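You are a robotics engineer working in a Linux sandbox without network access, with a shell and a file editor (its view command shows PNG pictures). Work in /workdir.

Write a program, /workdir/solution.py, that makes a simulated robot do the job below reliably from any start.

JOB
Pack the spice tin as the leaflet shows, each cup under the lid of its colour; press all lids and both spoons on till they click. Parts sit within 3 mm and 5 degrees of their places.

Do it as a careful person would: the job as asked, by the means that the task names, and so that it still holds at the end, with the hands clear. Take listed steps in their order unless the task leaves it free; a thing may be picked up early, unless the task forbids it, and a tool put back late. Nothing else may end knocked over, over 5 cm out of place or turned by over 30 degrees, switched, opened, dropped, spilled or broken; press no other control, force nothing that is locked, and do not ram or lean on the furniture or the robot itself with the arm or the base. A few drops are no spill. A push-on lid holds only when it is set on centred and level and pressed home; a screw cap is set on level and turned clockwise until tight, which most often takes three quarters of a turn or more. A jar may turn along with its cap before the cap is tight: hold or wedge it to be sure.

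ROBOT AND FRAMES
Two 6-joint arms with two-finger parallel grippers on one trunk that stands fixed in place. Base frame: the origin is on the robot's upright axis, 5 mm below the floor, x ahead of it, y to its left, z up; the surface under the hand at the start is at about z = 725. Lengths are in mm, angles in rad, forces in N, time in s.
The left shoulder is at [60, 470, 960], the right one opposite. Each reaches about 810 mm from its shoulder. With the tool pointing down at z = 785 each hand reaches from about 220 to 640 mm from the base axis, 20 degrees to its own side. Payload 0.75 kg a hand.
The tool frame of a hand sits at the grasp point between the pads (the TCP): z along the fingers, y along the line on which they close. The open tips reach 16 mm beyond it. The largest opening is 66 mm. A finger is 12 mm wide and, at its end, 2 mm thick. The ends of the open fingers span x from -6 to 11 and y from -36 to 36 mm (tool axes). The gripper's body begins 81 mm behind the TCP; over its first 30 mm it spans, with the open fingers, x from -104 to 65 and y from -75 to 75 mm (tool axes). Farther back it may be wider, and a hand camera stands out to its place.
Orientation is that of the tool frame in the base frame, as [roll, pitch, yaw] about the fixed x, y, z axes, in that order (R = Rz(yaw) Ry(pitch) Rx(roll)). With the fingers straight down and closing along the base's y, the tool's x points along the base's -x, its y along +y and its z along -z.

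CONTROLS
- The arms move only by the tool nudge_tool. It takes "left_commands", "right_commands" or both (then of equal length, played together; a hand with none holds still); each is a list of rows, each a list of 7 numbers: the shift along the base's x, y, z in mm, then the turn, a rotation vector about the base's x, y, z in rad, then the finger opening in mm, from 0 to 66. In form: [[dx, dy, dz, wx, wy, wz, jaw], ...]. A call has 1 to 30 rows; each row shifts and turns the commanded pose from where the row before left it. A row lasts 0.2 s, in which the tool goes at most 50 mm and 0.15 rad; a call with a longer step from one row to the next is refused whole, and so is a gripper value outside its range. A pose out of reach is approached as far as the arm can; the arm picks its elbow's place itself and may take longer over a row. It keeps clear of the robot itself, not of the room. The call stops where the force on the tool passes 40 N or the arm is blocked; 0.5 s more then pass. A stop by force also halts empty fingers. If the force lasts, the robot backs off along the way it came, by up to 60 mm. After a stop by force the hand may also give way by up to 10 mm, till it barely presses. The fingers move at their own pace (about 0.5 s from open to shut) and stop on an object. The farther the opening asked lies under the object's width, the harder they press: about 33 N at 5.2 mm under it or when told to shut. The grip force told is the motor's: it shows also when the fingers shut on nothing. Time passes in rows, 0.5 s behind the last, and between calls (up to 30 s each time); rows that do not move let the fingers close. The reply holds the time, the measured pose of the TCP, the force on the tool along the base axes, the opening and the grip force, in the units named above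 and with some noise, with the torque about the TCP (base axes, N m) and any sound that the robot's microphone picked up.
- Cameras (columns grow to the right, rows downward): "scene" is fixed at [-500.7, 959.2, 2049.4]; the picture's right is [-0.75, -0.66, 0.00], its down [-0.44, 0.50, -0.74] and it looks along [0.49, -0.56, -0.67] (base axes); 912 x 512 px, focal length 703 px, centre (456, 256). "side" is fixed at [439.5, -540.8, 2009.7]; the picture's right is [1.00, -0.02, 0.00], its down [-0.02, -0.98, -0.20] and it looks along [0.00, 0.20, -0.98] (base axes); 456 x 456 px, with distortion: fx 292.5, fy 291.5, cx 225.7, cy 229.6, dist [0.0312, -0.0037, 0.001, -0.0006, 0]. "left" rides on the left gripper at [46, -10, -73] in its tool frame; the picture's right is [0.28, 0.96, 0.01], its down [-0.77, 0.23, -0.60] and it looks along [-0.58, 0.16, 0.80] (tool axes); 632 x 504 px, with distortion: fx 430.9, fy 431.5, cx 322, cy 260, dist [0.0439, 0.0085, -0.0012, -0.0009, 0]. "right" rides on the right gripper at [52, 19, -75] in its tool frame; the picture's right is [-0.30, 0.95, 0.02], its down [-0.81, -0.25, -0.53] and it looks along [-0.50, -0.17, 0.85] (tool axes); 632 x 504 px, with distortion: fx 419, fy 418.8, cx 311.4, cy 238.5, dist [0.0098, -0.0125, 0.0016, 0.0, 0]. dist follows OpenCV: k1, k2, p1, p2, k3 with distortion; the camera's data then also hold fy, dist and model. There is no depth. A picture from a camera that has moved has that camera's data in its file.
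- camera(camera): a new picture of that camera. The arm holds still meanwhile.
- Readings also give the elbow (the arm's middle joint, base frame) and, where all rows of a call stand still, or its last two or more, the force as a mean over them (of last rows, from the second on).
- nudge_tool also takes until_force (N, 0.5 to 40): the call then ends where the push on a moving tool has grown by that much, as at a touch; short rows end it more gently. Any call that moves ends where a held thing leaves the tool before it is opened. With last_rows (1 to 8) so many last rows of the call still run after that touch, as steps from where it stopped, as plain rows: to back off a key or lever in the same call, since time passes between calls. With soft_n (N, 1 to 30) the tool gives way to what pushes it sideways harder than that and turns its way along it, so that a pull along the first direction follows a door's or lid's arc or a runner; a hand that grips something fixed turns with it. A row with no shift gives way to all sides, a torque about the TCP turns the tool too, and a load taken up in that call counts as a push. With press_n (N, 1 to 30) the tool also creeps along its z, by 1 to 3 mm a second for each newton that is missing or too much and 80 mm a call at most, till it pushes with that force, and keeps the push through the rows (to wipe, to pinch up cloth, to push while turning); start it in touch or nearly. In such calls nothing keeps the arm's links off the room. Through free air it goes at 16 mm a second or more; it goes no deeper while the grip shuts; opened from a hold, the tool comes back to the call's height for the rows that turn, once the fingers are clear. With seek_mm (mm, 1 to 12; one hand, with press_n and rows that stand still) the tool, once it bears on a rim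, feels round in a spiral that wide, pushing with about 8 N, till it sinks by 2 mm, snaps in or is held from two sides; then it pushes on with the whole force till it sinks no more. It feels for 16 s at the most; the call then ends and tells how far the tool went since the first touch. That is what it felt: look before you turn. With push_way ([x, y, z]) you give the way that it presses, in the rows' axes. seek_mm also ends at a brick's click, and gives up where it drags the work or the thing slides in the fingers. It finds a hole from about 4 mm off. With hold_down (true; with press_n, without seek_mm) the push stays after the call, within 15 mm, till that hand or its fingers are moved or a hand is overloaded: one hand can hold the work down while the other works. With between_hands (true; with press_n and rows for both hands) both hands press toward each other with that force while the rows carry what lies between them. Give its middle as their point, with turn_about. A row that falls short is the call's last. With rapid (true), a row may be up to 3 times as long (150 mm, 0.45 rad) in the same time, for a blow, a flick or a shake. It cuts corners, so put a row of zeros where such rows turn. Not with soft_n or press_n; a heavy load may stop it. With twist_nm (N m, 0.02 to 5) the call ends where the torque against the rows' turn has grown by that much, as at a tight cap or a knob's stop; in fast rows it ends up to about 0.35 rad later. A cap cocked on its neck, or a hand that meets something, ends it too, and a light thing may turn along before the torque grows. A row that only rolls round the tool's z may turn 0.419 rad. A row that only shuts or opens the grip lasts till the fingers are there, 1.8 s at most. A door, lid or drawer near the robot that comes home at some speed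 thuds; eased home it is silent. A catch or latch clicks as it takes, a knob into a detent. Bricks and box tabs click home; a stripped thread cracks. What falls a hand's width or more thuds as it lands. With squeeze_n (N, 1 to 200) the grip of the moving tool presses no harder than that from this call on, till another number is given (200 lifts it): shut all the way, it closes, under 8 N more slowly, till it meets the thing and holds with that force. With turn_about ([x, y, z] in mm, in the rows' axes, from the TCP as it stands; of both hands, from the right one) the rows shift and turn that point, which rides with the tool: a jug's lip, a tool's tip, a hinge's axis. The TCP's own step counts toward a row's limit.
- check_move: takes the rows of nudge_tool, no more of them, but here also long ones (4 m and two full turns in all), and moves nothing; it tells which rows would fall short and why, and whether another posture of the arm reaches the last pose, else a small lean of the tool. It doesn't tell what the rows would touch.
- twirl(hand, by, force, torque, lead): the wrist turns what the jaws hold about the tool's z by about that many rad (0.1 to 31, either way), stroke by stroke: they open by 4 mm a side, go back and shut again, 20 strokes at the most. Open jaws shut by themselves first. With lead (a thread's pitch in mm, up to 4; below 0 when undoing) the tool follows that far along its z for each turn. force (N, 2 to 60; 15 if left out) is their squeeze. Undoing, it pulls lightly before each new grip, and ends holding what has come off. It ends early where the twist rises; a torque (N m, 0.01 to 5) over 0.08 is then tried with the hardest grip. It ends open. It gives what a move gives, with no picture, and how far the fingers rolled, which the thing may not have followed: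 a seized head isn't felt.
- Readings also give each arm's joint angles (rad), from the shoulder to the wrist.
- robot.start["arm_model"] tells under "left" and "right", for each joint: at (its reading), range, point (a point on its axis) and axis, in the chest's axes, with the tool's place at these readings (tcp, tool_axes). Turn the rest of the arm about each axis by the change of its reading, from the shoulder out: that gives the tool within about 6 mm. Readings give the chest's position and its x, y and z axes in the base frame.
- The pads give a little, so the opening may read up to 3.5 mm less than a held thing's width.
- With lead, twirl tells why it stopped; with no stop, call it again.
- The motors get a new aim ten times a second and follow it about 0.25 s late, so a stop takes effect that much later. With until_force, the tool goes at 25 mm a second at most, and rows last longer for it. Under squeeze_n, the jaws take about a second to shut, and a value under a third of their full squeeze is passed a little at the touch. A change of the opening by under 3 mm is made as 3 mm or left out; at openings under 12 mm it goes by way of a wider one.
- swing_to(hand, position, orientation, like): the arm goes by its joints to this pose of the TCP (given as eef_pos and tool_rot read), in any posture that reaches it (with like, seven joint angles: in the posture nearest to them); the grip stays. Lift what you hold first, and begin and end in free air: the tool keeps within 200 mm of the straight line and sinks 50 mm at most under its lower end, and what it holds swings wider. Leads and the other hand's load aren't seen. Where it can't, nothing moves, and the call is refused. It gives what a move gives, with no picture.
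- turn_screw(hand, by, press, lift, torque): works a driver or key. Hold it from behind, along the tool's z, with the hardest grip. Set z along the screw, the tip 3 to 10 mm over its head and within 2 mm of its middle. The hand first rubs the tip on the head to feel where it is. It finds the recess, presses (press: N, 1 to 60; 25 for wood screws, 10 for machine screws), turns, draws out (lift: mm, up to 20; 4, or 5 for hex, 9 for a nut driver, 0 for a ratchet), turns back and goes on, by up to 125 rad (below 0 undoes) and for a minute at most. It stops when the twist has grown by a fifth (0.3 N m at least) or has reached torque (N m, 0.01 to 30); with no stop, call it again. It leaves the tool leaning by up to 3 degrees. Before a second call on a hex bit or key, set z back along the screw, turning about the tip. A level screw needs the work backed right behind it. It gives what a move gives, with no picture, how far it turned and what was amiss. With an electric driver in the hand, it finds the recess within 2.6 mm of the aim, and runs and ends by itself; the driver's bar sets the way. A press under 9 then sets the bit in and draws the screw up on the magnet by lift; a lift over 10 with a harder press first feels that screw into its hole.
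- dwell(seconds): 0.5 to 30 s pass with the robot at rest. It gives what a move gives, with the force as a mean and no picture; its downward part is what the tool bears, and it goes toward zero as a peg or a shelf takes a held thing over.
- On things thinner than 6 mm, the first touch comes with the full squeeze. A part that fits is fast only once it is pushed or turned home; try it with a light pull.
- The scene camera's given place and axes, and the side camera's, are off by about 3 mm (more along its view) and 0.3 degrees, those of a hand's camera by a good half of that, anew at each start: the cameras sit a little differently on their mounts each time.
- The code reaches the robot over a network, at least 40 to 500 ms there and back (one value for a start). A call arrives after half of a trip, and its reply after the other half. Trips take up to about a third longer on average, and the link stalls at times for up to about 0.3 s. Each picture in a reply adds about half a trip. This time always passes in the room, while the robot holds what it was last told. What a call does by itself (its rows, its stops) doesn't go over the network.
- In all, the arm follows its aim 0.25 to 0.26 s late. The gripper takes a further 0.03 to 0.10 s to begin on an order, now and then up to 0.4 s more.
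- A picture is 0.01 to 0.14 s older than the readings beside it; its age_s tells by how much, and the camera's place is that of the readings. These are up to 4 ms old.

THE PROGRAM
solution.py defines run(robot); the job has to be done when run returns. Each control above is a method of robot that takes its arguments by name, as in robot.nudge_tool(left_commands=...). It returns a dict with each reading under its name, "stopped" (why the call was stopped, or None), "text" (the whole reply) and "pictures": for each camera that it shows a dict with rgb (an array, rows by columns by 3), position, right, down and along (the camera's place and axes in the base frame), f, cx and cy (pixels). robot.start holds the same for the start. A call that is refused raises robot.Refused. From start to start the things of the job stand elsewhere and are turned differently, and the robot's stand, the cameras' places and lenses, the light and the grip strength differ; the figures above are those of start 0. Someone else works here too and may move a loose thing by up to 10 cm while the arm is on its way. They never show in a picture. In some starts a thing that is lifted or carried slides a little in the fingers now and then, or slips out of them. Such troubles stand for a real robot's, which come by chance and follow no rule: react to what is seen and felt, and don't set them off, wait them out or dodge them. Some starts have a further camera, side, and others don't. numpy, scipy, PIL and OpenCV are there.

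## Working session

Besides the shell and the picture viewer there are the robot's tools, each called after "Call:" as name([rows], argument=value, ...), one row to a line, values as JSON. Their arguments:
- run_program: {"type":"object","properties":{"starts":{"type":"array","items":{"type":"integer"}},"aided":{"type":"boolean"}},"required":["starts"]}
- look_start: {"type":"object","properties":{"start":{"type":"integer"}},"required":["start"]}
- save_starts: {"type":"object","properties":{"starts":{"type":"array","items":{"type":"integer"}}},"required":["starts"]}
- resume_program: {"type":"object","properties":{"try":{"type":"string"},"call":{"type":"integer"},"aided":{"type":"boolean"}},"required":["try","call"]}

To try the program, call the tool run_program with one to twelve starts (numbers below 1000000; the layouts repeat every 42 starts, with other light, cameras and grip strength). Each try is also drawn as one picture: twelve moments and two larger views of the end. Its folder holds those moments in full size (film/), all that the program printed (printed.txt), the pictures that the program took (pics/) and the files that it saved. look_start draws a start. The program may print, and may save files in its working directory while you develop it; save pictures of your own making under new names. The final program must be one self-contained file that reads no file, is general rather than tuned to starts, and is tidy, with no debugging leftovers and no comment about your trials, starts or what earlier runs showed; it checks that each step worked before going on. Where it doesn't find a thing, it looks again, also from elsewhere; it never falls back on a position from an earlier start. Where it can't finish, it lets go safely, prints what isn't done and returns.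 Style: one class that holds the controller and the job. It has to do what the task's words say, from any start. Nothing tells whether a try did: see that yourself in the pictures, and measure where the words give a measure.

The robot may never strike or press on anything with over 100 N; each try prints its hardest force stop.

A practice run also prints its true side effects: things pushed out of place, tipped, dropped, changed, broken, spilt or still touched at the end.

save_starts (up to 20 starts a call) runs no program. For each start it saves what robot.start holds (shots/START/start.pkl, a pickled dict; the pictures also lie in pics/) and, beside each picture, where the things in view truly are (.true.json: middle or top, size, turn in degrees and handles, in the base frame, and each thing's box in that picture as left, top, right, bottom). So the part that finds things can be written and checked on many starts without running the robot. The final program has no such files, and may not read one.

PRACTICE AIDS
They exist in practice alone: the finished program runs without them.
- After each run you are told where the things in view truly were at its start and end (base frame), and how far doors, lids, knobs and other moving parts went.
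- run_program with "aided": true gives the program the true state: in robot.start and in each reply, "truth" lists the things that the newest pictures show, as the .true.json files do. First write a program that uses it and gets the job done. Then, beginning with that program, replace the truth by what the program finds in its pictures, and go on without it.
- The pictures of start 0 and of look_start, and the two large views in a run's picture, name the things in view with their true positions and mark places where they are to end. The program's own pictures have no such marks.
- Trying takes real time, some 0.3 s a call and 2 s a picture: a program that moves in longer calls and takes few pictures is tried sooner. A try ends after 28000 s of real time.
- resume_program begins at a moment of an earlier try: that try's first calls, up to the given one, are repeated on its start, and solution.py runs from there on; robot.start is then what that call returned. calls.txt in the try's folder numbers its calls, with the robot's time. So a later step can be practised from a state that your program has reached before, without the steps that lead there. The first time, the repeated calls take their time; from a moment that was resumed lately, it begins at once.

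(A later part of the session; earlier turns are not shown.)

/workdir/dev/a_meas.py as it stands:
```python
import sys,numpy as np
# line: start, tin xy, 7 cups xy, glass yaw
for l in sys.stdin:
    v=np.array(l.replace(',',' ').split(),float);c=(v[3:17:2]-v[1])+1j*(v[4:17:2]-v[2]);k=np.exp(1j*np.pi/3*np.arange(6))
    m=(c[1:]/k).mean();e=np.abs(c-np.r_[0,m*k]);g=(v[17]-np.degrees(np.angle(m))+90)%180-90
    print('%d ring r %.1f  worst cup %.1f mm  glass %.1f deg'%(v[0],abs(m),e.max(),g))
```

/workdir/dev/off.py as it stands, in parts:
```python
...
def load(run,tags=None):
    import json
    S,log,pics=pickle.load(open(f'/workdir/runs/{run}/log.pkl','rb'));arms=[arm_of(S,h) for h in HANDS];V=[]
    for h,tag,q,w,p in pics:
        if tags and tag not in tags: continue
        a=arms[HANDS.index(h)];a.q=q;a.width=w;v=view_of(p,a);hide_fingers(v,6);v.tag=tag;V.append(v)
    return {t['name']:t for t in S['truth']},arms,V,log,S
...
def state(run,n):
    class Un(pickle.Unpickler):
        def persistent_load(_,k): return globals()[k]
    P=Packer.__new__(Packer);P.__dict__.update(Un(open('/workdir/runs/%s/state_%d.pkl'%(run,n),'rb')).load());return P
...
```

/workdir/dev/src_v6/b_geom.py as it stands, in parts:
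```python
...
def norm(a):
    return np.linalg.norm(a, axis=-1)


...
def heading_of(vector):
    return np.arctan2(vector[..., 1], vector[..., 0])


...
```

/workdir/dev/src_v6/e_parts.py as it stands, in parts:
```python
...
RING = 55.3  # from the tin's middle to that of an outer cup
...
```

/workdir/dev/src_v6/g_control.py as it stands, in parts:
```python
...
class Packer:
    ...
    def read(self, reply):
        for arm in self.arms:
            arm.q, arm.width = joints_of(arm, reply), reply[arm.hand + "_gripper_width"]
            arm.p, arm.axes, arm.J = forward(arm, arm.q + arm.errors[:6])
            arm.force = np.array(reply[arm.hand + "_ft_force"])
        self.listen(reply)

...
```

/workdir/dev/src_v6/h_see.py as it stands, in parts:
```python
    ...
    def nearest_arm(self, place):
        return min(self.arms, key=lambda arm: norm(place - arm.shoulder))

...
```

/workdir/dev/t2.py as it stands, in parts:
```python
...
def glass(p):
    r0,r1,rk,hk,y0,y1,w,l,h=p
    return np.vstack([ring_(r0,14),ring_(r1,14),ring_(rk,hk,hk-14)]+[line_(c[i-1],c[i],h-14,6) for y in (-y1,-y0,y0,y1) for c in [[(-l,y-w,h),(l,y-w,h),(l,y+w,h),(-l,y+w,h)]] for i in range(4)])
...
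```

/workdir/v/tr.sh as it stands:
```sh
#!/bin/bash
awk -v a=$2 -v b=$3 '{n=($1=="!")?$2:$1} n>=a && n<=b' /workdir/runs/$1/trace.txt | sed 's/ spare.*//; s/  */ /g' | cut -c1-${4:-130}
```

Call:
run_program(starts=[180,181,182,183,184,185,186,187,188,189,190,149], aided=true)

```text
start 180: the program ran to its end; ended at 1424 s after 801 calls; force stops 0; side effects: none; picture: runs/057_start180/film.png
truly, at the start (base frame, mm): round spice tin middle [523.0, -34.0, 753.0], turned -90.0 degrees; salt cup middle [398.0, -236.0, 745.0], turned -36.0 degrees; turmeric cup middle [475.0, -344.0, 745.0], turned 84.0 degrees; mustard cup middle [493.0, -270.0, 745.0], turned -137.0 degrees; chilli cup middle [550.0, -322.0, 745.0], turned 16.0 degrees; cardamom cup middle [397.0, -328.0, 745.0], turned 65.0 degrees; masala cup middle [562.0, -248.0, 745.0], turned 51.0 degrees; cumin cup middle [474.0, -204.0, 745.0], turned -9.0 degrees; white cup lid middle [584.0, 472.0, 737.0], turned -44.0 degrees; yellow cup lid middle [570.0, 345.0, 737.0], turned 10.0 degrees; black cup lid middle [619.0, 410.0, 737.0], turned -124.0 degrees; red cup lid middle [508.0, 491.0, 737.0], turned -155.0 degrees; green cup lid middle [543.0, 421.0, 737.0], turned -60.0 degrees; orange cup lid middle [498.0, 361.0, 737.0], turned 164.0 degrees; brown cup lid middle [471.0, 425.0, 737.0], turned -48.0 degrees; glass tin lid middle [524.0, 191.0, 745.0], turned -33.0 degrees
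truly, at the end (base frame, mm): round spice tin middle [427.0, -31.0, 753.0], turned -89.0 degrees; salt cup middle [428.0, -31.0, 746.0], turned -22.0 degrees; turmeric cup middle [387.0, -73.0, 746.0], turned 119.0 degrees; mustard cup middle [443.0, -88.0, 746.0], turned -63.0 degrees; chilli cup middle [485.0, -46.0, 746.0], turned 0.0 degrees; cardamom cup middle [469.0, 11.0, 746.0], turned 140.0 degrees; masala cup middle [412.0, 26.0, 746.0], turned 127.0 degrees; cumin cup middle [370.0, -15.0, 746.0], turned -54.0 degrees; white cup lid middle [428.0, -31.0, 769.0], turned -104.0 degrees; yellow cup lid middle [387.0, -73.0, 769.0], turned -36.0 degrees; black cup lid middle [443.0, -88.0, 769.0], turned 141.0 degrees; red cup lid middle [485.0, -46.0, 769.0], turned 99.0 degrees; green cup lid middle [469.0, 11.0, 769.0], turned -105.0 degrees; orange cup lid middle [412.0, 26.0, 769.0], turned 134.0 degrees; brown cup lid middle [370.0, -15.0, 769.0], turned -107.0 degrees; glass tin lid middle [427.0, -31.0, 792.0], turned -134.0 degrees
66 survey size 1.053 [524.2 -38.8 721.5] [633, 688]
  ! 136 {'stopped': 'stopped in row 6 (right hand): the held thing left the tool; the commanded pose is
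T 136 r0/0 right arm was stopped: stopped in row 6 (right
  seek 142 146 yellow cup [ 1.3 -5.1  2.9] tilt 0.00
T 531 l1/12 orange lid caught on an edge
or1.8 593-620 tidy 2.0 1.5
  ! 633 {'stopped': 'stopped in row 4 (left hand): the held thing left the tool; the commanded pose is 
T 633 l2/42 left arm was stopped: stopped in row 4 (left h
  seek 640 645 glass lid [19.4 23.8  8.2] tilt 0.04
or1.7 645-665 tidy 1.4 1.4
T 669 l5/43 glass lid has turned
669-674 tidy 1.4 1.4
END 801 1423.7

start 181: the program ran to its end; ended at 1394 s after 833 calls; force stops 0; side effects: none; picture: runs/057_start181/film.png
truly, at the start (base frame, mm): round spice tin middle [366.0, -167.0, 747.0], turned 95.0 degrees; salt cup middle [551.0, -346.0, 739.0], turned 109.0 degrees; turmeric cup middle [457.0, -495.0, 739.0], turned -54.0 degrees; mustard cup middle [409.0, -448.0, 739.0], turned -174.0 degrees; chilli cup middle [454.0, -323.0, 739.0], turned -67.0 degrees; cardamom cup middle [544.0, -453.0, 739.0], turned -32.0 degrees; masala cup middle [481.0, -397.0, 739.0], turned 122.0 degrees; cumin cup middle [393.0, -350.0, 739.0], turned -55.0 degrees; white cup lid middle [303.0, 292.0, 731.0], turned -179.0 degrees; yellow cup lid middle [346.0, 225.0, 731.0], turned 36.0 degrees; black cup lid middle [403.0, 366.0, 731.0], turned 91.0 degrees; red cup lid middle [459.0, 325.0, 731.0], turned 106.0 degrees; green cup lid middle [420.0, 259.0, 731.0], turned 63.0 degrees; orange cup lid middle [324.0, 357.0, 731.0], turned 98.0 degrees; brown cup lid middle [381.0, 307.0, 731.0], turned -30.0 degrees; glass tin lid middle [432.0, 93.0, 739.0], turned -72.0 degrees
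truly, at the end (base frame, mm): round spice tin middle [368.0, -166.0, 747.0], turned 95.0 degrees; salt cup middle [368.0, -166.0, 740.0], turned 139.0 degrees; turmeric cup middle [313.0, -166.0, 740.0], turned -40.0 degrees; mustard cup middle [340.0, -213.0, 740.0], turned -113.0 degrees; chilli cup middle [394.0, -215.0, 740.0], turned 38.0 degrees; cardamom cup middle [424.0, -166.0, 740.0], turned -33.0 degrees; masala cup middle [396.0, -117.0, 740.0], turned 167.0 degrees; cumin cup middle [340.0, -118.0, 740.0], turned 50.0 degrees; white cup lid middle [368.0, -166.0, 762.0], turned 120.0 degrees; yellow cup lid middle [313.0, -166.0, 762.0], turned -12.0 degrees; black cup lid middle [340.0, -213.0, 762.0], turned 16.0 degrees; red cup lid middle [394.0, -215.0, 762.0], turned 15.0 degrees; green cup lid middle [424.0, -166.0, 762.0], turned 2.0 degrees; orange cup lid middle [396.0, -117.0, 762.0], turned 37.0 degrees; brown cup lid middle [340.0, -118.0, 762.0], turned -2.0 degrees; glass tin lid middle [368.0, -166.0, 783.0], turned -1.0 degrees
66 survey size 1.008 [ 366.5 -165.9  716.9] [431, 705]
T 439 r1/6 black lid caught on an edge
T 639 r1/6 orange lid caught on an edge
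gr1.7 697-717 tidy 1.8 1.5
END 833 1393.5

start 182: the program ran to its end; ended at 1467 s after 807 calls; force stops 0; side effects: none; picture: runs/057_start182/film.png
truly, at the start (base frame, mm): round spice tin middle [505.0, -150.0, 742.0], turned -112.0 degrees; salt cup middle [357.0, -417.0, 735.0], turned 45.0 degrees; turmeric cup middle [508.0, -369.0, 735.0], turned 143.0 degrees; mustard cup middle [413.0, -478.0, 735.0], turned -102.0 degrees; chilli cup middle [463.0, -311.0, 735.0], turned 99.0 degrees; cardamom cup middle [434.0, -383.0, 735.0], turned 167.0 degrees; masala cup middle [382.0, -322.0, 735.0], turned -157.0 degrees; cumin cup middle [495.0, -456.0, 735.0], turned -94.0 degrees; white cup lid middle [516.0, 211.0, 727.0], turned -114.0 degrees; yellow cup lid middle [539.0, 347.0, 727.0], turned -118.0 degrees; black cup lid middle [498.0, 297.0, 727.0], turned 43.0 degrees; red cup lid middle [576.0, 256.0, 727.0], turned 173.0 degrees; green cup lid middle [595.0, 190.0, 727.0], turned 165.0 degrees; orange cup lid middle [604.0, 328.0, 727.0], turned -3.0 degrees; brown cup lid middle [641.0, 238.0, 727.0], turned -116.0 degrees; glass tin lid middle [522.0, 62.0, 735.0], turned -36.0 degrees
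truly, at the end (base frame, mm): round spice tin middle [506.0, -150.0, 742.0], turned -112.0 degrees; salt cup middle [507.0, -149.0, 735.0], turned 64.0 degrees; turmeric cup middle [522.0, -98.0, 735.0], turned -171.0 degrees; mustard cup middle [469.0, -112.0, 735.0], turned -147.0 degrees; chilli cup middle [454.0, -164.0, 735.0], turned 100.0 degrees; cardamom cup middle [493.0, -202.0, 735.0], turned -133.0 degrees; masala cup middle [544.0, -189.0, 735.0], turned -36.0 degrees; cumin cup middle [559.0, -136.0, 735.0], turned -79.0 degrees; white cup lid middle [507.0, -149.0, 757.0], turned -173.0 degrees; yellow cup lid middle [522.0, -98.0, 757.0], turned -179.0 degrees; black cup lid middle [469.0, -112.0, 757.0], turned -17.0 degrees; red cup lid middle [454.0, -164.0, 757.0], turned 115.0 degrees; green cup lid middle [493.0, -202.0, 757.0], turned 105.0 degrees; orange cup lid middle [544.0, -189.0, 757.0], turned -77.0 degrees; brown cup lid middle [559.0, -136.0, 757.0], turned 167.0 degrees; glass tin lid middle [506.0, -150.0, 778.0], turned -105.0 degrees
66 survey size 0.978 [ 503.1 -144.8  714.3] [549, 757]
T 205 r0/12 fingers missed the green cup
  seek 208 212 green cup [-55.6 -23.    0.1] tilt 0.00
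T 212 r0/12 green cup was moved
669-673 tidy 1.9 1.1
END 807 1466.7

start 183: the program ran to its end; ended at 1246 s after 705 calls; force stops 0; side effects: none; picture: runs/057_start183/film.png
truly, at the start (base frame, mm): round spice tin middle [436.0, -67.0, 749.0], turned -85.0 degrees; salt cup middle [339.0, -286.0, 741.0], turned -164.0 degrees; turmeric cup middle [482.0, -259.0, 741.0], turned -42.0 degrees; mustard cup middle [419.0, -334.0, 741.0], turned -164.0 degrees; chilli cup middle [412.0, -236.0, 741.0], turned 134.0 degrees; cardamom cup middle [498.0, -333.0, 741.0], turned 41.0 degrees; masala cup middle [434.0, -414.0, 741.0], turned 71.0 degrees; cumin cup middle [348.0, -382.0, 741.0], turned 118.0 degrees; white cup lid middle [421.0, 374.0, 733.0], turned -90.0 degrees; yellow cup lid middle [301.0, 442.0, 733.0], turned 80.0 degrees; black cup lid middle [260.0, 364.0, 733.0], turned -14.0 degrees; red cup lid middle [388.0, 313.0, 733.0], turned 138.0 degrees; green cup lid middle [313.0, 314.0, 733.0], turned -13.0 degrees; orange cup lid middle [341.0, 374.0, 733.0], turned -110.0 degrees; brown cup lid middle [369.0, 433.0, 733.0], turned 155.0 degrees; glass tin lid middle [376.0, 147.0, 741.0], turned -102.0 degrees
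truly, at the end (base frame, mm): round spice tin middle [356.0, -58.0, 749.0], turned -86.0 degrees; salt cup middle [357.0, -57.0, 742.0], turned -134.0 degrees; turmeric cup middle [371.0, -113.0, 742.0], turned 14.0 degrees; mustard cup middle [412.0, -73.0, 742.0], turned 166.0 degrees; chilli cup middle [398.0, -17.0, 742.0], turned 166.0 degrees; cardamom cup middle [342.0, -2.0, 742.0], turned 146.0 degrees; masala cup middle [301.0, -43.0, 742.0], turned 40.0 degrees; cumin cup middle [315.0, -99.0, 742.0], turned 151.0 degrees; white cup lid middle [357.0, -57.0, 765.0], turned 179.0 degrees; yellow cup lid middle [371.0, -113.0, 765.0], turned -54.0 degrees; black cup lid middle [412.0, -73.0, 765.0], turned 31.0 degrees; red cup lid middle [398.0, -17.0, 765.0], turned 63.0 degrees; green cup lid middle [342.0, -2.0, 765.0], turned -44.0 degrees; orange cup lid middle [301.0, -43.0, 765.0], turned 174.0 degrees; brown cup lid middle [315.0, -99.0, 765.0], turned 36.0 degrees; glass tin lid middle [356.0, -58.0, 787.0], turned -76.0 degrees
66 survey size 1.046 [440.8 -67.4 719.5] [554, 658]
  ! 121 {'stopped': 'stopped in row 14 (right hand): the held thing left the tool; the commanded pose i
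T 121 r0/0 right arm was stopped: stopped in row 14 (righ
  seek 127 131 yellow cup [ 18.8 -23.5   7. ] tilt 0.31
T 502 l1/12 orange lid caught on an edge
ye2.0 562-582 tidy 1.4 1.3
END 705 1245.5

start 184: the program ran to its end; ended at 1220 s after 765 calls; force stops 0; side effects: none; picture: runs/057_start184/film.png
truly, at the start (base frame, mm): round spice tin middle [492.0, -122.0, 753.0], turned 173.0 degrees; salt cup middle [414.0, -355.0, 746.0], turned 79.0 degrees; turmeric cup middle [457.0, -414.0, 746.0], turned 4.0 degrees; mustard cup middle [345.0, -297.0, 746.0], turned 47.0 degrees; chilli cup middle [506.0, -329.0, 746.0], turned -167.0 degrees; cardamom cup middle [342.0, -387.0, 746.0], turned 133.0 degrees; masala cup middle [398.0, -445.0, 746.0], turned -105.0 degrees; cumin cup middle [443.0, -282.0, 746.0], turned 121.0 degrees; white cup lid middle [621.0, 283.0, 738.0], turned -158.0 degrees; yellow cup lid middle [576.0, 230.0, 738.0], turned -169.0 degrees; black cup lid middle [528.0, 352.0, 738.0], turned 28.0 degrees; red cup lid middle [484.0, 304.0, 738.0], turned 30.0 degrees; green cup lid middle [552.0, 296.0, 738.0], turned -50.0 degrees; orange cup lid middle [469.0, 239.0, 738.0], turned 82.0 degrees; brown cup lid middle [589.0, 345.0, 738.0], turned 100.0 degrees; glass tin lid middle [542.0, 83.0, 746.0], turned 173.0 degrees
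truly, at the end (base frame, mm): round spice tin middle [386.0, -88.0, 753.0], turned 173.0 degrees; salt cup middle [387.0, -88.0, 746.0], turned 110.0 degrees; turmeric cup middle [334.0, -105.0, 746.0], turned 3.0 degrees; mustard cup middle [373.0, -140.0, 746.0], turned 91.0 degrees; chilli cup middle [425.0, -126.0, 746.0], turned 132.0 degrees; cardamom cup middle [438.0, -73.0, 746.0], turned 134.0 degrees; masala cup middle [400.0, -36.0, 746.0], turned -30.0 degrees; cumin cup middle [347.0, -52.0, 746.0], turned -134.0 degrees; white cup lid middle [387.0, -88.0, 768.0], turned 158.0 degrees; yellow cup lid middle [334.0, -105.0, 768.0], turned 150.0 degrees; black cup lid middle [373.0, -140.0, 768.0], turned -62.0 degrees; red cup lid middle [425.0, -126.0, 768.0], turned -59.0 degrees; green cup lid middle [438.0, -73.0, 768.0], turned -130.0 degrees; orange cup lid middle [400.0, -36.0, 768.0], turned 50.0 degrees; brown cup lid middle [347.0, -52.0, 768.0], turned 49.0 degrees; glass tin lid middle [386.0, -88.0, 789.0], turned -164.0 degrees
66 survey size 0.976 [ 485.4 -127.9  724.1] [545, 733]
T 357 l3/42 yellow lid caught on an edge
  seek 406 411 black lid [ 0.1 -0.4  0.5] tilt 0.00
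T 423 r1/12 tin is not where it was
bl2.2 gr2.5 613-653 tidy 1.9 1.6
END 765 1220.2

start 185: the program ran to its end; ended at 1253 s after 668 calls; force stops 0; side effects: none; picture: runs/057_start185/film.png
truly, at the start (base frame, mm): round spice tin middle [422.0, -23.0, 757.0], turned 0.0 degrees; salt cup middle [365.0, -267.0, 750.0], turned -12.0 degrees; turmeric cup middle [435.0, -312.0, 750.0], turned 148.0 degrees; mustard cup middle [372.0, -189.0, 750.0], turned 167.0 degrees; chilli cup middle [438.0, -232.0, 750.0], turned -8.0 degrees; cardamom cup middle [308.0, -218.0, 750.0], turned 30.0 degrees; masala cup middle [290.0, -314.0, 750.0], turned 118.0 degrees; cumin cup middle [368.0, -353.0, 750.0], turned 64.0 degrees; white cup lid middle [564.0, 440.0, 742.0], turned -98.0 degrees; yellow cup lid middle [522.0, 313.0, 742.0], turned 9.0 degrees; black cup lid middle [507.0, 391.0, 742.0], turned 157.0 degrees; red cup lid middle [431.0, 400.0, 742.0], turned -147.0 degrees; green cup lid middle [582.0, 367.0, 742.0], turned 88.0 degrees; orange cup lid middle [460.0, 335.0, 742.0], turned -44.0 degrees; brown cup lid middle [471.0, 454.0, 742.0], turned -36.0 degrees; glass tin lid middle [475.0, 175.0, 750.0], turned 73.0 degrees
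truly, at the end (base frame, mm): round spice tin middle [372.0, -29.0, 757.0], turned -2.0 degrees; salt cup middle [373.0, -30.0, 750.0], turned 17.0 degrees; turmeric cup middle [326.0, -57.0, 750.0], turned 144.0 degrees; mustard cup middle [372.0, -83.0, 750.0], turned -148.0 degrees; chilli cup middle [419.0, -56.0, 750.0], turned -74.0 degrees; cardamom cup middle [419.0, -2.0, 750.0], turned 0.0 degrees; masala cup middle [371.0, 26.0, 750.0], turned 118.0 degrees; cumin cup middle [325.0, -3.0, 750.0], turned -161.0 degrees; white cup lid middle [373.0, -30.0, 772.0], turned -162.0 degrees; yellow cup lid middle [326.0, -57.0, 772.0], turned -36.0 degrees; black cup lid middle [372.0, -83.0, 772.0], turned 161.0 degrees; red cup lid middle [419.0, -56.0, 772.0], turned -132.0 degrees; green cup lid middle [419.0, -2.0, 772.0], turned 44.0 degrees; orange cup lid middle [371.0, 26.0, 772.0], turned -88.0 degrees; brown cup lid middle [325.0, -3.0, 772.0], turned -97.0 degrees; glass tin lid middle [372.0, -29.0, 793.0], turned 31.0 degrees
66 survey size 0.979 [417.9 -19.1 727.9] [575, 606]
T 317 l1/18 white lid caught on an edge
re2.1 543-563 tidy 1.0 1.4
END 668 1252.9

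start 186: the program ran to its end; ended at 1477 s after 844 calls; force stops 0; side effects: none; picture: runs/057_start186/film.png
truly, at the start (base frame, mm): round spice tin middle [494.0, -105.0, 757.0], turned -98.0 degrees; salt cup middle [541.0, -315.0, 750.0], turned -172.0 degrees; turmeric cup middle [448.0, -363.0, 750.0], turned 134.0 degrees; mustard cup middle [498.0, -410.0, 750.0], turned -81.0 degrees; chilli cup middle [382.0, -311.0, 750.0], turned -55.0 degrees; cardamom cup middle [446.0, -457.0, 750.0], turned -84.0 degrees; masala cup middle [458.0, -285.0, 750.0], turned -64.0 degrees; cumin cup middle [373.0, -411.0, 750.0], turned -150.0 degrees; white cup lid middle [425.0, 336.0, 741.0], turned -120.0 degrees; yellow cup lid middle [457.0, 276.0, 741.0], turned 155.0 degrees; black cup lid middle [501.0, 350.0, 741.0], turned -30.0 degrees; red cup lid middle [452.0, 403.0, 741.0], turned -47.0 degrees; green cup lid middle [347.0, 335.0, 741.0], turned -147.0 degrees; orange cup lid middle [368.0, 398.0, 741.0], turned 121.0 degrees; brown cup lid middle [393.0, 254.0, 741.0], turned -24.0 degrees; glass tin lid middle [470.0, 125.0, 750.0], turned -46.0 degrees
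truly, at the end (base frame, mm): round spice tin middle [381.0, -102.0, 757.0], turned -101.0 degrees; salt cup middle [382.0, -102.0, 750.0], turned -145.0 degrees; turmeric cup middle [327.0, -88.0, 750.0], turned 104.0 degrees; mustard cup middle [342.0, -144.0, 750.0], turned -51.0 degrees; chilli cup middle [399.0, -156.0, 750.0], turned 35.0 degrees; cardamom cup middle [438.0, -116.0, 750.0], turned -98.0 degrees; masala cup middle [423.0, -60.0, 750.0], turned -33.0 degrees; cumin cup middle [367.0, -46.0, 750.0], turned -60.0 degrees; white cup lid middle [382.0, -102.0, 773.0], turned 135.0 degrees; yellow cup lid middle [327.0, -88.0, 773.0], turned 174.0 degrees; black cup lid middle [342.0, -144.0, 773.0], turned -16.0 degrees; red cup lid middle [399.0, -156.0, 773.0], turned -60.0 degrees; green cup lid middle [438.0, -116.0, 773.0], turned 91.0 degrees; orange cup lid middle [423.0, -60.0, 773.0], turned 5.0 degrees; brown cup lid middle [367.0, -46.0, 773.0], turned -41.0 degrees; glass tin lid middle [381.0, -102.0, 795.0], turned -14.0 degrees
66 survey size 1.046 [ 494.  -103.3  727.7] [568, 718]
T 382 l2/36 yellow lid caught on an edge
T 581 l3/42 orange lid caught on an edge
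T 632 l1/24 brown lid caught on an edge
br4.0 or2.2 wh1.7 656-711 tidy 2.8 1.4
END 844 1476.5

start 187: the program ran to its end; ended at 1341 s after 757 calls; force stops 0; side effects: none; picture: runs/057_start187/film.png
truly, at the start (base frame, mm): round spice tin middle [481.0, -20.0, 743.0], turned -82.0 degrees; salt cup middle [635.0, -303.0, 736.0], turned -81.0 degrees; turmeric cup middle [572.0, -261.0, 736.0], turned 98.0 degrees; mustard cup middle [554.0, -346.0, 736.0], turned -146.0 degrees; chilli cup middle [507.0, -222.0, 736.0], turned 176.0 degrees; cardamom cup middle [621.0, -213.0, 736.0], turned -174.0 degrees; masala cup middle [576.0, -160.0, 736.0], turned -49.0 degrees; cumin cup middle [505.0, -292.0, 736.0], turned -43.0 degrees; white cup lid middle [407.0, 360.0, 727.0], turned 1.0 degrees; yellow cup lid middle [354.0, 410.0, 727.0], turned -76.0 degrees; black cup lid middle [506.0, 438.0, 727.0], turned -31.0 degrees; red cup lid middle [375.0, 480.0, 727.0], turned 7.0 degrees; green cup lid middle [456.0, 493.0, 727.0], turned -130.0 degrees; orange cup lid middle [475.0, 364.0, 727.0], turned 13.0 degrees; brown cup lid middle [427.0, 421.0, 727.0], turned -179.0 degrees; glass tin lid middle [488.0, 204.0, 736.0], turned -161.0 degrees
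truly, at the end (base frame, mm): round spice tin middle [462.0, -21.0, 743.0], turned -83.0 degrees; salt cup middle [463.0, -20.0, 736.0], turned -51.0 degrees; turmeric cup middle [422.0, -61.0, 736.0], turned 128.0 degrees; mustard cup middle [476.0, -76.0, 736.0], turned -37.0 degrees; chilli cup middle [518.0, -36.0, 736.0], turned -172.0 degrees; cardamom cup middle [504.0, 19.0, 736.0], turned -175.0 degrees; masala cup middle [448.0, 34.0, 736.0], turned 11.0 degrees; cumin cup middle [408.0, -6.0, 736.0], turned -73.0 degrees; white cup lid middle [463.0, -20.0, 759.0], turned -89.0 degrees; yellow cup lid middle [422.0, -61.0, 759.0], turned 165.0 degrees; black cup lid middle [476.0, -76.0, 759.0], turned -35.0 degrees; red cup lid middle [518.0, -36.0, 759.0], turned -117.0 degrees; green cup lid middle [504.0, 19.0, 759.0], turned 124.0 degrees; orange cup lid middle [448.0, 34.0, 759.0], turned -17.0 degrees; brown cup lid middle [408.0, -6.0, 759.0], turned -173.0 degrees; glass tin lid middle [462.0, -21.0, 781.0], turned -136.0 degrees
66 survey size 1.032 [479.1 -23.  713.5] [612, 647]
T 436 l9/54 red lid caught on an edge
T 454 l9/54 red lid caught on an edge
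br1.6 591-613 tidy 1.6 1.4
T 695 l3/36 second spoon caught on an edge
END 757 1341.0

start 188: the program ran to its end; ended at 1466 s after 839 calls; force stops 0; side effects: none; picture: runs/057_start188/film.png
truly, at the start (base frame, mm): round spice tin middle [424.0, -104.0, 740.0], turned -109.0 degrees; salt cup middle [461.0, -392.0, 734.0], turned -92.0 degrees; turmeric cup middle [396.0, -264.0, 734.0], turned 92.0 degrees; mustard cup middle [389.0, -379.0, 734.0], turned 112.0 degrees; chilli cup middle [374.0, -471.0, 734.0], turned -8.0 degrees; cardamom cup middle [334.0, -307.0, 734.0], turned 153.0 degrees; masala cup middle [479.0, -311.0, 734.0], turned 50.0 degrees; cumin cup middle [326.0, -422.0, 734.0], turned 80.0 degrees; white cup lid middle [499.0, 360.0, 725.0], turned 176.0 degrees; yellow cup lid middle [384.0, 286.0, 725.0], turned -123.0 degrees; black cup lid middle [432.0, 349.0, 725.0], turned -31.0 degrees; red cup lid middle [528.0, 218.0, 725.0], turned -72.0 degrees; green cup lid middle [522.0, 300.0, 725.0], turned -141.0 degrees; orange cup lid middle [449.0, 236.0, 725.0], turned -17.0 degrees; brown cup lid middle [463.0, 298.0, 725.0], turned 111.0 degrees; glass tin lid middle [489.0, 100.0, 733.0], turned 162.0 degrees
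truly, at the end (base frame, mm): round spice tin middle [357.0, -90.0, 740.0], turned -111.0 degrees; salt cup middle [357.0, -91.0, 733.0], turned -62.0 degrees; turmeric cup middle [306.0, -78.0, 733.0], turned 47.0 degrees; mustard cup middle [320.0, -129.0, 733.0], turned 142.0 degrees; chilli cup middle [372.0, -141.0, 733.0], turned 93.0 degrees; cardamom cup middle [409.0, -102.0, 733.0], turned 107.0 degrees; masala cup middle [394.0, -51.0, 733.0], turned 80.0 degrees; cumin cup middle [343.0, -40.0, 733.0], turned 170.0 degrees; white cup lid middle [357.0, -91.0, 754.0], turned 79.0 degrees; yellow cup lid middle [306.0, -78.0, 754.0], turned 162.0 degrees; black cup lid middle [320.0, -129.0, 754.0], turned -136.0 degrees; red cup lid middle [372.0, -141.0, 754.0], turned -148.0 degrees; green cup lid middle [409.0, -102.0, 754.0], turned 125.0 degrees; orange cup lid middle [394.0, -51.0, 754.0], turned 13.0 degrees; brown cup lid middle [343.0, -40.0, 754.0], turned 79.0 degrees; glass tin lid middle [357.0, -90.0, 774.0], turned 169.0 degrees
66 survey size 0.948 [ 424.2 -104.1  711.5] [516, 679]
T 321 l3/42 white lid caught on an edge
T 399 l4/48 black lid caught on an edge
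T 609 l1/18 brown lid caught on an edge
br2.6 or2.5 ye2.2 644-704 tidy 1.9 1.6
END 839 1466.2

start 189: the program ran to its end; ended at 1062 s after 653 calls; force stops 0; side effects: none; picture: runs/057_start189/film.png
truly, at the start (base frame, mm): round spice tin middle [503.0, -89.0, 737.0], turned -83.0 degrees; salt cup middle [429.0, -294.0, 731.0], turned -171.0 degrees; turmeric cup middle [383.0, -227.0, 731.0], turned -107.0 degrees; mustard cup middle [446.0, -222.0, 731.0], turned 34.0 degrees; chilli cup middle [518.0, -327.0, 731.0], turned 43.0 degrees; cardamom cup middle [424.0, -369.0, 731.0], turned 111.0 degrees; masala cup middle [361.0, -327.0, 731.0], turned -13.0 degrees; cumin cup middle [532.0, -260.0, 731.0], turned -168.0 degrees; white cup lid middle [505.0, 390.0, 723.0], turned -101.0 degrees; yellow cup lid middle [651.0, 363.0, 723.0], turned -133.0 degrees; black cup lid middle [541.0, 445.0, 723.0], turned -89.0 degrees; red cup lid middle [593.0, 307.0, 723.0], turned 135.0 degrees; green cup lid middle [510.0, 310.0, 723.0], turned 102.0 degrees; orange cup lid middle [574.0, 383.0, 723.0], turned 25.0 degrees; brown cup lid middle [610.0, 442.0, 723.0], turned 113.0 degrees; glass tin lid middle [560.0, 177.0, 730.0], turned 111.0 degrees
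truly, at the end (base frame, mm): round spice tin middle [423.0, -29.0, 737.0], turned -88.0 degrees; salt cup middle [424.0, -31.0, 731.0], turned -155.0 degrees; turmeric cup middle [462.0, 6.0, 731.0], turned -48.0 degrees; mustard cup middle [410.0, 20.0, 731.0], turned 93.0 degrees; chilli cup middle [373.0, -16.0, 731.0], turned 14.0 degrees; cardamom cup middle [388.0, -67.0, 731.0], turned 140.0 degrees; masala cup middle [436.0, -81.0, 731.0], turned 62.0 degrees; cumin cup middle [473.0, -44.0, 731.0], turned 161.0 degrees; white cup lid middle [424.0, -31.0, 752.0], turned -134.0 degrees; yellow cup lid middle [462.0, 6.0, 752.0], turned -155.0 degrees; black cup lid middle [410.0, 20.0, 752.0], turned -135.0 degrees; red cup lid middle [373.0, -16.0, 752.0], turned 90.0 degrees; green cup lid middle [388.0, -67.0, 752.0], turned 85.0 degrees; orange cup lid middle [436.0, -81.0, 752.0], turned 11.0 degrees; brown cup lid middle [473.0, -44.0, 752.0], turned 94.0 degrees; glass tin lid middle [423.0, -29.0, 772.0], turned 42.0 degrees
66 survey size 0.942 [498.5 -89.  711.9] [580, 710]
  seek 76 80 tin [  8.8 -11.3  -0.7] tilt 0.00
542-547 tidy 2.2 1.4
END 653 1062.1

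start 190: the program ran to its end; ended at 1256 s after 816 calls; force stops 0; side effects: none; picture: runs/057_start190/film.png
truly, at the start (base frame, mm): round spice tin middle [501.0, -170.0, 745.0], turned -101.0 degrees; salt cup middle [449.0, -337.0, 738.0], turned -42.0 degrees; turmeric cup middle [495.0, -459.0, 738.0], turned -5.0 degrees; mustard cup middle [447.0, -409.0, 738.0], turned 55.0 degrees; chilli cup middle [362.0, -445.0, 738.0], turned -178.0 degrees; cardamom cup middle [366.0, -370.0, 738.0], turned -133.0 degrees; masala cup middle [514.0, -386.0, 738.0], turned 76.0 degrees; cumin cup middle [429.0, -478.0, 738.0], turned -137.0 degrees; white cup lid middle [527.0, 279.0, 729.0], turned 72.0 degrees; yellow cup lid middle [553.0, 218.0, 729.0], turned 88.0 degrees; black cup lid middle [467.0, 194.0, 729.0], turned -45.0 degrees; red cup lid middle [454.0, 293.0, 729.0], turned 21.0 degrees; green cup lid middle [492.0, 348.0, 729.0], turned 152.0 degrees; orange cup lid middle [581.0, 336.0, 729.0], turned -131.0 degrees; brown cup lid middle [592.0, 271.0, 729.0], turned -160.0 degrees; glass tin lid middle [516.0, 48.0, 738.0], turned 114.0 degrees
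truly, at the end (base frame, mm): round spice tin middle [501.0, -170.0, 745.0], turned -101.0 degrees; salt cup middle [502.0, -170.0, 738.0], turned -26.0 degrees; turmeric cup middle [460.0, -128.0, 738.0], turned -50.0 degrees; mustard cup middle [444.0, -186.0, 738.0], turned 70.0 degrees; chilli cup middle [486.0, -227.0, 738.0], turned -88.0 degrees; cardamom cup middle [543.0, -211.0, 738.0], turned 168.0 degrees; masala cup middle [559.0, -155.0, 738.0], turned 90.0 degrees; cumin cup middle [517.0, -113.0, 738.0], turned -63.0 degrees; white cup lid middle [502.0, -170.0, 762.0], turned 43.0 degrees; yellow cup lid middle [460.0, -128.0, 762.0], turned 58.0 degrees; black cup lid middle [444.0, -186.0, 762.0], turned -121.0 degrees; red cup lid middle [486.0, -227.0, 762.0], turned 20.0 degrees; green cup lid middle [543.0, -211.0, 762.0], turned 137.0 degrees; orange cup lid middle [559.0, -155.0, 762.0], turned 168.0 degrees; brown cup lid middle [517.0, -113.0, 762.0], turned 139.0 degrees; glass tin lid middle [501.0, -170.0, 784.0], turned 134.0 degrees
66 survey size 1.058 [ 497.5 -178.6  714.4] [525, 782]
687-691 tidy 1.1 1.5
END 816 1255.9

start 149: the program ran to its end; ended at 1585 s after 805 calls; force stops 0; side effects: none; picture: runs/057_start149/film.png
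truly, at the start (base frame, mm): round spice tin middle [551.0, -38.0, 754.0], turned -115.0 degrees; salt cup middle [557.0, -320.0, 747.0], turned 60.0 degrees; turmeric cup middle [414.0, -298.0, 747.0], turned -161.0 degrees; mustard cup middle [577.0, -244.0, 747.0], turned 125.0 degrees; chilli cup middle [508.0, -268.0, 747.0], turned 131.0 degrees; cardamom cup middle [496.0, -184.0, 747.0], turned 64.0 degrees; masala cup middle [490.0, -351.0, 747.0], turned 47.0 degrees; cumin cup middle [448.0, -229.0, 747.0], turned 114.0 degrees; white cup lid middle [503.0, 351.0, 739.0], turned -61.0 degrees; yellow cup lid middle [546.0, 400.0, 739.0], turned -54.0 degrees; black cup lid middle [470.0, 406.0, 739.0], turned -116.0 degrees; red cup lid middle [585.0, 333.0, 739.0], turned 138.0 degrees; green cup lid middle [500.0, 465.0, 739.0], turned 79.0 degrees; orange cup lid middle [579.0, 465.0, 739.0], turned 76.0 degrees; brown cup lid middle [611.0, 394.0, 739.0], turned 126.0 degrees; glass tin lid middle [568.0, 199.0, 747.0], turned 145.0 degrees
truly, at the end (base frame, mm): round spice tin middle [451.0, -25.0, 754.0], turned -118.0 degrees; salt cup middle [451.0, -25.0, 747.0], turned 89.0 degrees; turmeric cup middle [412.0, -61.0, 747.0], turned -147.0 degrees; mustard cup middle [463.0, -77.0, 747.0], turned -162.0 degrees; chilli cup middle [501.0, -42.0, 747.0], turned 84.0 degrees; cardamom cup middle [490.0, 10.0, 747.0], turned 78.0 degrees; masala cup middle [440.0, 26.0, 747.0], turned 76.0 degrees; cumin cup middle [401.0, -9.0, 747.0], turned 69.0 degrees; white cup lid middle [451.0, -25.0, 768.0], turned -123.0 degrees; yellow cup lid middle [412.0, -61.0, 768.0], turned -133.0 degrees; black cup lid middle [463.0, -77.0, 768.0],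 turned -103.0 degrees; red cup lid middle [501.0, -42.0, 768.0], turned 85.0 degrees; green cup lid middle [490.0, 10.0, 768.0], turned -10.0 degrees; orange cup lid middle [440.0, 26.0, 768.0], turned 31.0 degrees; brown cup lid middle [401.0, -9.0, 768.0], turned 69.0 degrees; glass tin lid middle [451.0, -25.0, 788.0], turned 41.0 degrees
66 survey size 0.952 [547.  -31.8 726.3] [655, 699]
T 244 r2/42 green cup caught on its neighbours
T 368 l2/36 white lid caught on an edge
T 383 l2/36 white lid caught on an edge
T 434 l2/36 yellow lid caught on an edge
T 533 l4/48 red lid caught on an edge
gr2.8 668-688 tidy 1.4 1.5
END 805 1585.0
```

```bash
cd /workdir && cat > v/t057.txt <<'E'
180 427 -31 428 -31 387 -73 443 -88 485 -46 469 11 412 26 370 -15 -134
181 368 -166 368 -166 313 -166 340 -213 394 -215 424 -166 396 -117 340 -118 -1
182 506 -150 507 -149 522 -98 469 -112 454 -164 493 -202 544 -189 559 -136 -105
183 356 -58 357 -57 371 -113 412 -73 398 -17 342 -2 301 -43 315 -99 -76
184 386 -88 387 -88 334 -105 373 -140 425 -126 438 -73 400 -36 347 -52 -164
185 372 -29 373 -30 326 -57 372 -83 419 -56 419 -2 371 26 325 -3 31
186 381 -102 382 -102 327 -88 342 -144 399 -156 438 -116 423 -60 367 -46 -14
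187 462 -21 463 -20 422 -61 476 -76 518 -36 504 19 448 34 408 -6 -136
188 357 -90 357 -91 306 -78 320 -129 372 -141 409 -102 394 -51 343 -40 169
189 423 -29 424 -31 462 6 410 20 373 -16 388 -67 436 -81 473 -44 42
190 501 -170 502 -170 460 -128 444 -186 486 -227 543 -211 559 -155 517 -113 134
149 451 -25 451 -25 412 -61 463 -77 501 -42 490 10 440 26 401 -9 41
E
python dev/a_meas.py < v/t057.txt > v/m.txt; python - <<'E' | paste v/m.txt -
exec(open('/workdir/dev/off.py').read())
import re
D=[]
for l in open('/workdir/v/t057.txt'):
    v=np.array(l.split(),float);run='057_start%d'%v[0];n=int(re.findall(r'-(\d+) tidy',open(f'/workdir/runs/{run}/printed.txt').read())[-1])
    P=state(run,n);own=np.array([(c.at-P.tin.at)[:2] for c in P.cups]);tr=v[3:17].reshape(7,2)-v[1:3]
    print(own.mean(0),tr.mean(0),'r own %.1f nom %.1f'%(norm(own[1:]).mean(),RING*P.size),P.nearest_arm(P.tin.at).hand[0]);D.append(np.r_[own.mean(0),tr.mean(0)])
print(np.mean(D,0))
E
```

```text
180 ring r 59.1  worst cup 1.6 mm  glass 0.7 deg	[ 0.37 -0.26] [0.71 0.14] r own 59.0 nom 58.2 r
181 ring r 55.5  worst cup 1.6 mm  glass -0.6 deg	[-0.35  0.09] [-0.14  0.14] r own 55.4 nom 55.7 r
182 ring r 54.0  worst cup 1.6 mm  glass 0.5 deg	[0.12 0.13] [0.86 0.  ] r own 53.9 nom 54.1 r
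183 ring r 57.7  worst cup 1.4 mm  glass -0.7 deg	[ 0.02 -0.33] [0.57 0.29] r own 57.8 nom 57.8 r
184 ring r 54.0  worst cup 1.8 mm  glass -0.4 deg	[ 0.18 -0.83] [ 0.29 -0.57] r own 54.0 nom 54.0 r
185 ring r 54.2  worst cup 1.4 mm  glass 0.4 deg	[ 0.17 -0.67] [ 0.14 -0.29] r own 54.3 nom 54.2 r
186 ring r 57.6  worst cup 2.5 mm  glass -0.0 deg	[ 0.59 -0.05] [1.57 0.29] r own 57.6 nom 57.9 r
187 ring r 57.0  worst cup 1.4 mm  glass -0.4 deg	[-0.04 -0.2 ] [0.71 0.14] r own 57.2 nom 57.1 r
188 ring r 53.1  worst cup 1.4 mm  glass 2.5 deg	[ 0.46 -0.93] [ 0.29 -0.29] r own 52.8 nom 52.5 r
189 ring r 52.0  worst cup 2.6 mm  glass -2.5 deg	[ 0.16 -0.51] [ 0.71 -1.43] r own 52.2 nom 52.1 r
190 ring r 59.1  worst cup 1.0 mm  glass -1.0 deg	[-0.03 -0.29] [0.57 0.  ] r own 59.0 nom 58.5 r
149 ring r 52.7  worst cup 1.0 mm  glass -1.2 deg	[ 0.33 -0.69] [ 0.14 -0.43] r own 53.0 nom 52.6 r
	[ 0.16 -0.38  0.54 -0.17]
```

```bash
cd /workdir && for s in 188 189; do awk '/TRANSFER glass/{f=1} f&&/HOLD glass/{g=1} g{print} /DONE glass/{exit}' runs/057_start$s/trace.txt | sed 's/ spare.*//; s/  */ /g' | cut -c1-125; echo; done; python - <<'E'
exec(open('/workdir/dev/off.py').read())
import re
for l in open('/workdir/v/t057.txt'):
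    v=np.array(l.split(),float);run='057_start%d'%v[0];tr=open(f'/workdir/runs/{run}/trace.txt').read()
    n0=int(re.findall(r'-(\d+) tidy',open(f'/workdir/runs/{run}/printed.txt').read())[-1]);n=int(re.findall(r'(\d+) DONE',tr)[-1])
    P0,P=state(run,n0),state(run,n);T=pickle.load(open(f'/workdir/runs/{run}/views.pkl','rb'))[1]
    c=(v[3:17:2]-v[1])+1j*(v[4:17:2]-v[2]);m=np.degrees(np.angle((c[1:]/np.exp(1j*np.pi/3*np.arange(6))).mean()));w=lambda a:(a+45)%90-45
    print(run,'own-true: tray %.1f ring %.1f glass %.1f | glass-ring own %.1f true %.1f'%(w(np.degrees(heading_of(P0.glass.axes[:,0]))-T['glass tin lid']['yaw']),w(np.degrees(P.heading)-m),w(np.degrees(heading_of(P.glass.axes[:,0]))-v[17]),w(np.degrees(heading_of(P.glass.axes[:,0])-P.heading)),w(v[17]-m)))
E
```

```text
 716 HOLD glass lid w 21.8 [ 0.1 -0.2 -0.1] [11. 8.4 -3.2]
717 1253.8 l goal [307.6 -50.7 838.6] miss [-1.1 -0.4 0.3] [-1.4 1.6 -4.5] F [-6.3 17.2 0.9] w 21.4
 718 HOLD glass lid w 21.4 [3.1 0.1 6.5] [-8.4 2.4 2.2]
 718 SEE [357.2 -89.7 711.8] head 166.4 ti ye bl or br [1.3 0.6 1.6 1.5 0.9 1.2 1. ]
719 1256.4 l goal [356.6 -88.9 837.7] miss [-0.5 0.6 -2.5] [ 3.6 -0. 1. ] F [-12.9 25.7 -0.7] w 21.4
 720 GUIDE [ 0.9 -0.6 26.6] to [21.5] calls 1
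721 1259.9 l goal [356.5 -88.9 819.8] miss [ 0.2 0.8 -1.4] [-1.1 0.4 4.7] F [2.4 0.1 4.7] w 21.4
722 1261.0 l goal [356.5 -88.9 817.3] miss [ 0.2 1.2 -1.8] [3.6 1.5 1.3] F [-6.5 15.7 3.7] w 21.4
723 1262.1 l goal [356.5 -89. 814.8] miss [-1.3 1.2 -3. ] [8.3 3.7 0.5] F [-12. 25.8 2.2] w 21.4
 723 GUIDE [-1.4 1.6 1. ] to [2] calls 3
724 1264.3 l goal [355.3 -87.8 821.8] miss [ 0.6 -0.9 0.7] [-5.3 -2.7 0.5] F [-3.5 4.9 2.2] w 21.4
725 1265.6 l goal [356.5 -88.7 819.8] miss [-0.1 0. -0.4] [0.3 0. 0.3] F [ 0.1 -1.3 3.4] w 21.4
727 1268.4 l goal [356.3 -88.5 814.7] miss [ 0.3 -1.1 0.6] [-1.4 -2. -1.2] F [ 2.3 -5.5 4.4] w 21.4
728 1269.9 l goal [356.6 -88.9 812.8] miss [-0.8 1.4 -2.5] [ 2.5 -0. 0.4] F [-7.3 13.8 1.6] w 21.4
 728 GUIDE [-0.8 1.5 -0.5] to [2] calls 4
729 1272.0 l goal [355.8 -87.6 820.3] miss [-1.1 1. -3.5] [8.1 6.9 1.2] F [-5.4 12.1 2.4] w 21.4
730 1273.6 l goal [356.9 -89.3 814.8] miss [-0.4 0.5 -1. ] [ 1.4 -0.5 -1.5] F [-10.8 20.8 -0.4] w 21.4
731 1274.7 l goal [356.9 -89.4 812.8] miss [-0.3 0.6 0.6] [0.4 0.2 0. ] F [-11.9 22.6 0.5] w 21.4
 731 GUIDE [-0.3 0.6 2.6] to [2] calls 2
 732 GUIDE [ 0. -0.7 5.5] to [1.] calls 1
 732 PRESS0 [ 0. -0.7 5.5] F [ 1.9 -0.5 5.9]
 733 PRESS [-0.5 0.5 1.7] F [-3.5 -0. 4.6] 21.4 None
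 734 PRESS [-0.6 0.6 1.1] F [-0.4 -0.3 5.6] 21.4 None
 735 PRESS [-0.8 0.4 0.7] F [-14.7 -0.7 8.7] 21.4 None
 736 PRESS [-0.7 0.2 0.8] F [ 6.4 -2.2 13.5] 21.4 None
 737 PRESS [-0.4 -0. 0.6] F [-20.3 0.4 14.9] 21.4 None
 738 PRESS [-0.3 -0.1 0.5] F [13.1 -1.5 18.7] 21.4 None
 739 PRESS [-0.3 0.1 0.4] F [-5. -1.4 19. ] 21.4 None
 ! 740 {'heard': 'snap'}
 740 PRESS [-0.6 0.4 -0.4] F [ 7. 0.2 21.7] 21.4 snap
 741 PRESS [-0.4 0.4 -0.5] F [-27.9 0.6 5.3] 21.4 None
743 1289.8 l goal [356.2 -88.6 839. ] miss [-0.2 0.2 1.6] [-3.1 2.4 -0.7] F [-1.8 2.9 -8.7] w 36.6
 743 DONE glass lid l2/42 [ 0. 0. 46.]

 559 HOLD glass lid w 21.4 [-1. 0.3 1. ] [ 0.2 -2.4 8.9]
560 925.1 l goal [372.1 8.1 837.8] miss [-1.2 0.5 -0.3] [-0.7 1.6 0.9] F [-11.4 14.3 0.6] w 21.4
 561 HOLD glass lid w 21.4 [ 1.3 -0.1 3.3] [ 7.1 1.4 11.8]
 561 SEE [421. -31.8 711. ] head 44.2 ti ti ye bl re gr [1.3 1.5 1.1 1. 1.5 1. 0.3]
562 927.4 l goal [420.6 -31.6 833.9] miss [-0.3 1.6 -2. ] [ 2.2 -1.6 -0.6] F [-14.8 17.9 0. ] w 21.4
563 929.1 l goal [420.5 -31.6 818.1] miss [ 0.4 -0.6 -0.5] [4.1 1.8 0.6] F [-12.5 17.8 1.7] w 21.4
 563 GUIDE [ 0.4 -0.4 20.9] to [21.4] calls 1
564 930.4 l goal [420.6 -31.8 815.1] miss [ 0.3 0. -0.7] [3. 1.7 0.1] F [-3.9 6.5 3.5] w 21.4
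567 934.1 l goal [420.6 -31.9 808.1] miss [ 0.7 -0.3 0.7] [ 0.8 -0.7 -0.1] F [ 1.5 -0.6 4.1] w 21.4
 567 GUIDE [ 0.7 -0.3 2.7] to [2] calls 4
 568 GUIDE [ 0.8 -0.3 2.6] to [1.] calls 1
 568 PRESS0 [ 0.8 -0.3 2.6] F [1.2 0.4 4.1]
 569 PRESS [0.5 0.3 0.6] F [ 2.8 -0.5 6.5] 21.4 None
 570 PRESS [0.3 0.6 0.2] F [-17.6 -0.4 8. ] 21.4 None
 571 PRESS [0.3 0.6 0.2] F [ 0. 0.2 10.7] 21.4 None
 572 PRESS [0.3 0.6 0.1] F [ 1. 0.4 14.2] 21.4 None
 573 PRESS [0.4 0.3 0. ] F [-6.7 -0.1 17.3] 21.4 None
 574 PRESS [0.2 0.3 0.1] F [ 4.8 0.1 18.7] 21.4 None
 575 PRESS [0.2 0.2 0.1] F [ 2.4 1.1 19.7] 21.4 None
 ! 576 {'heard': 'snap'}
 576 PRESS [-0.1 1. -1.1] F [-12.4 1.8 19. ] 21.4 snap
 577 PRESS [-0.3 0.6 -1. ] F [-11.7 -0.1 8.1] 21.4 None
579 948.1 l goal [419.9 -31.6 835.1] miss [-0.5 -0.8 0.5] [-2.2 -2.4 -6. ] F [-0.1 -0.3 -8.6] w 36.6
 579 DONE glass lid l1/36 [ 0. 0. 45.]

057_start180 own-true: tray -5.1 ring -0.6 glass -1.0 | glass-ring own 0.3 true 0.7
057_start181 own-true: tray 0.1 ring 0.4 glass -0.0 | glass-ring own -1.0 true -0.6
057_start182 own-true: tray 0.8 ring 0.7 glass 0.6 | glass-ring own 0.4 true 0.5
057_start183 own-true: tray 0.5 ring -0.4 glass -0.0 | glass-ring own -0.4 true -0.7
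057_start184 own-true: tray -0.8 ring -0.9 glass -0.2 | glass-ring own 0.3 true -0.4
057_start185 own-true: tray 0.4 ring 0.4 glass 0.3 | glass-ring own 0.3 true 0.4
057_start186 own-true: tray 0.5 ring 0.2 glass -0.0 | glass-ring own -0.3 true -0.0
057_start187 own-true: tray -0.2 ring -0.0 glass -0.2 | glass-ring own -0.7 true -0.4
057_start188 own-true: tray -0.4 ring -0.0 glass -0.4 | glass-ring own 2.2 true 2.5
057_start189 own-true: tray -0.7 ring -0.3 glass 0.5 | glass-ring own -1.7 true -2.5
057_start190 own-true: tray -1.3 ring -1.4 glass -1.1 | glass-ring own -0.7 true -1.0
057_start149 own-true: tray 1.1 ring 1.1 glass 0.4 | glass-ring own -1.8 true -1.2
```

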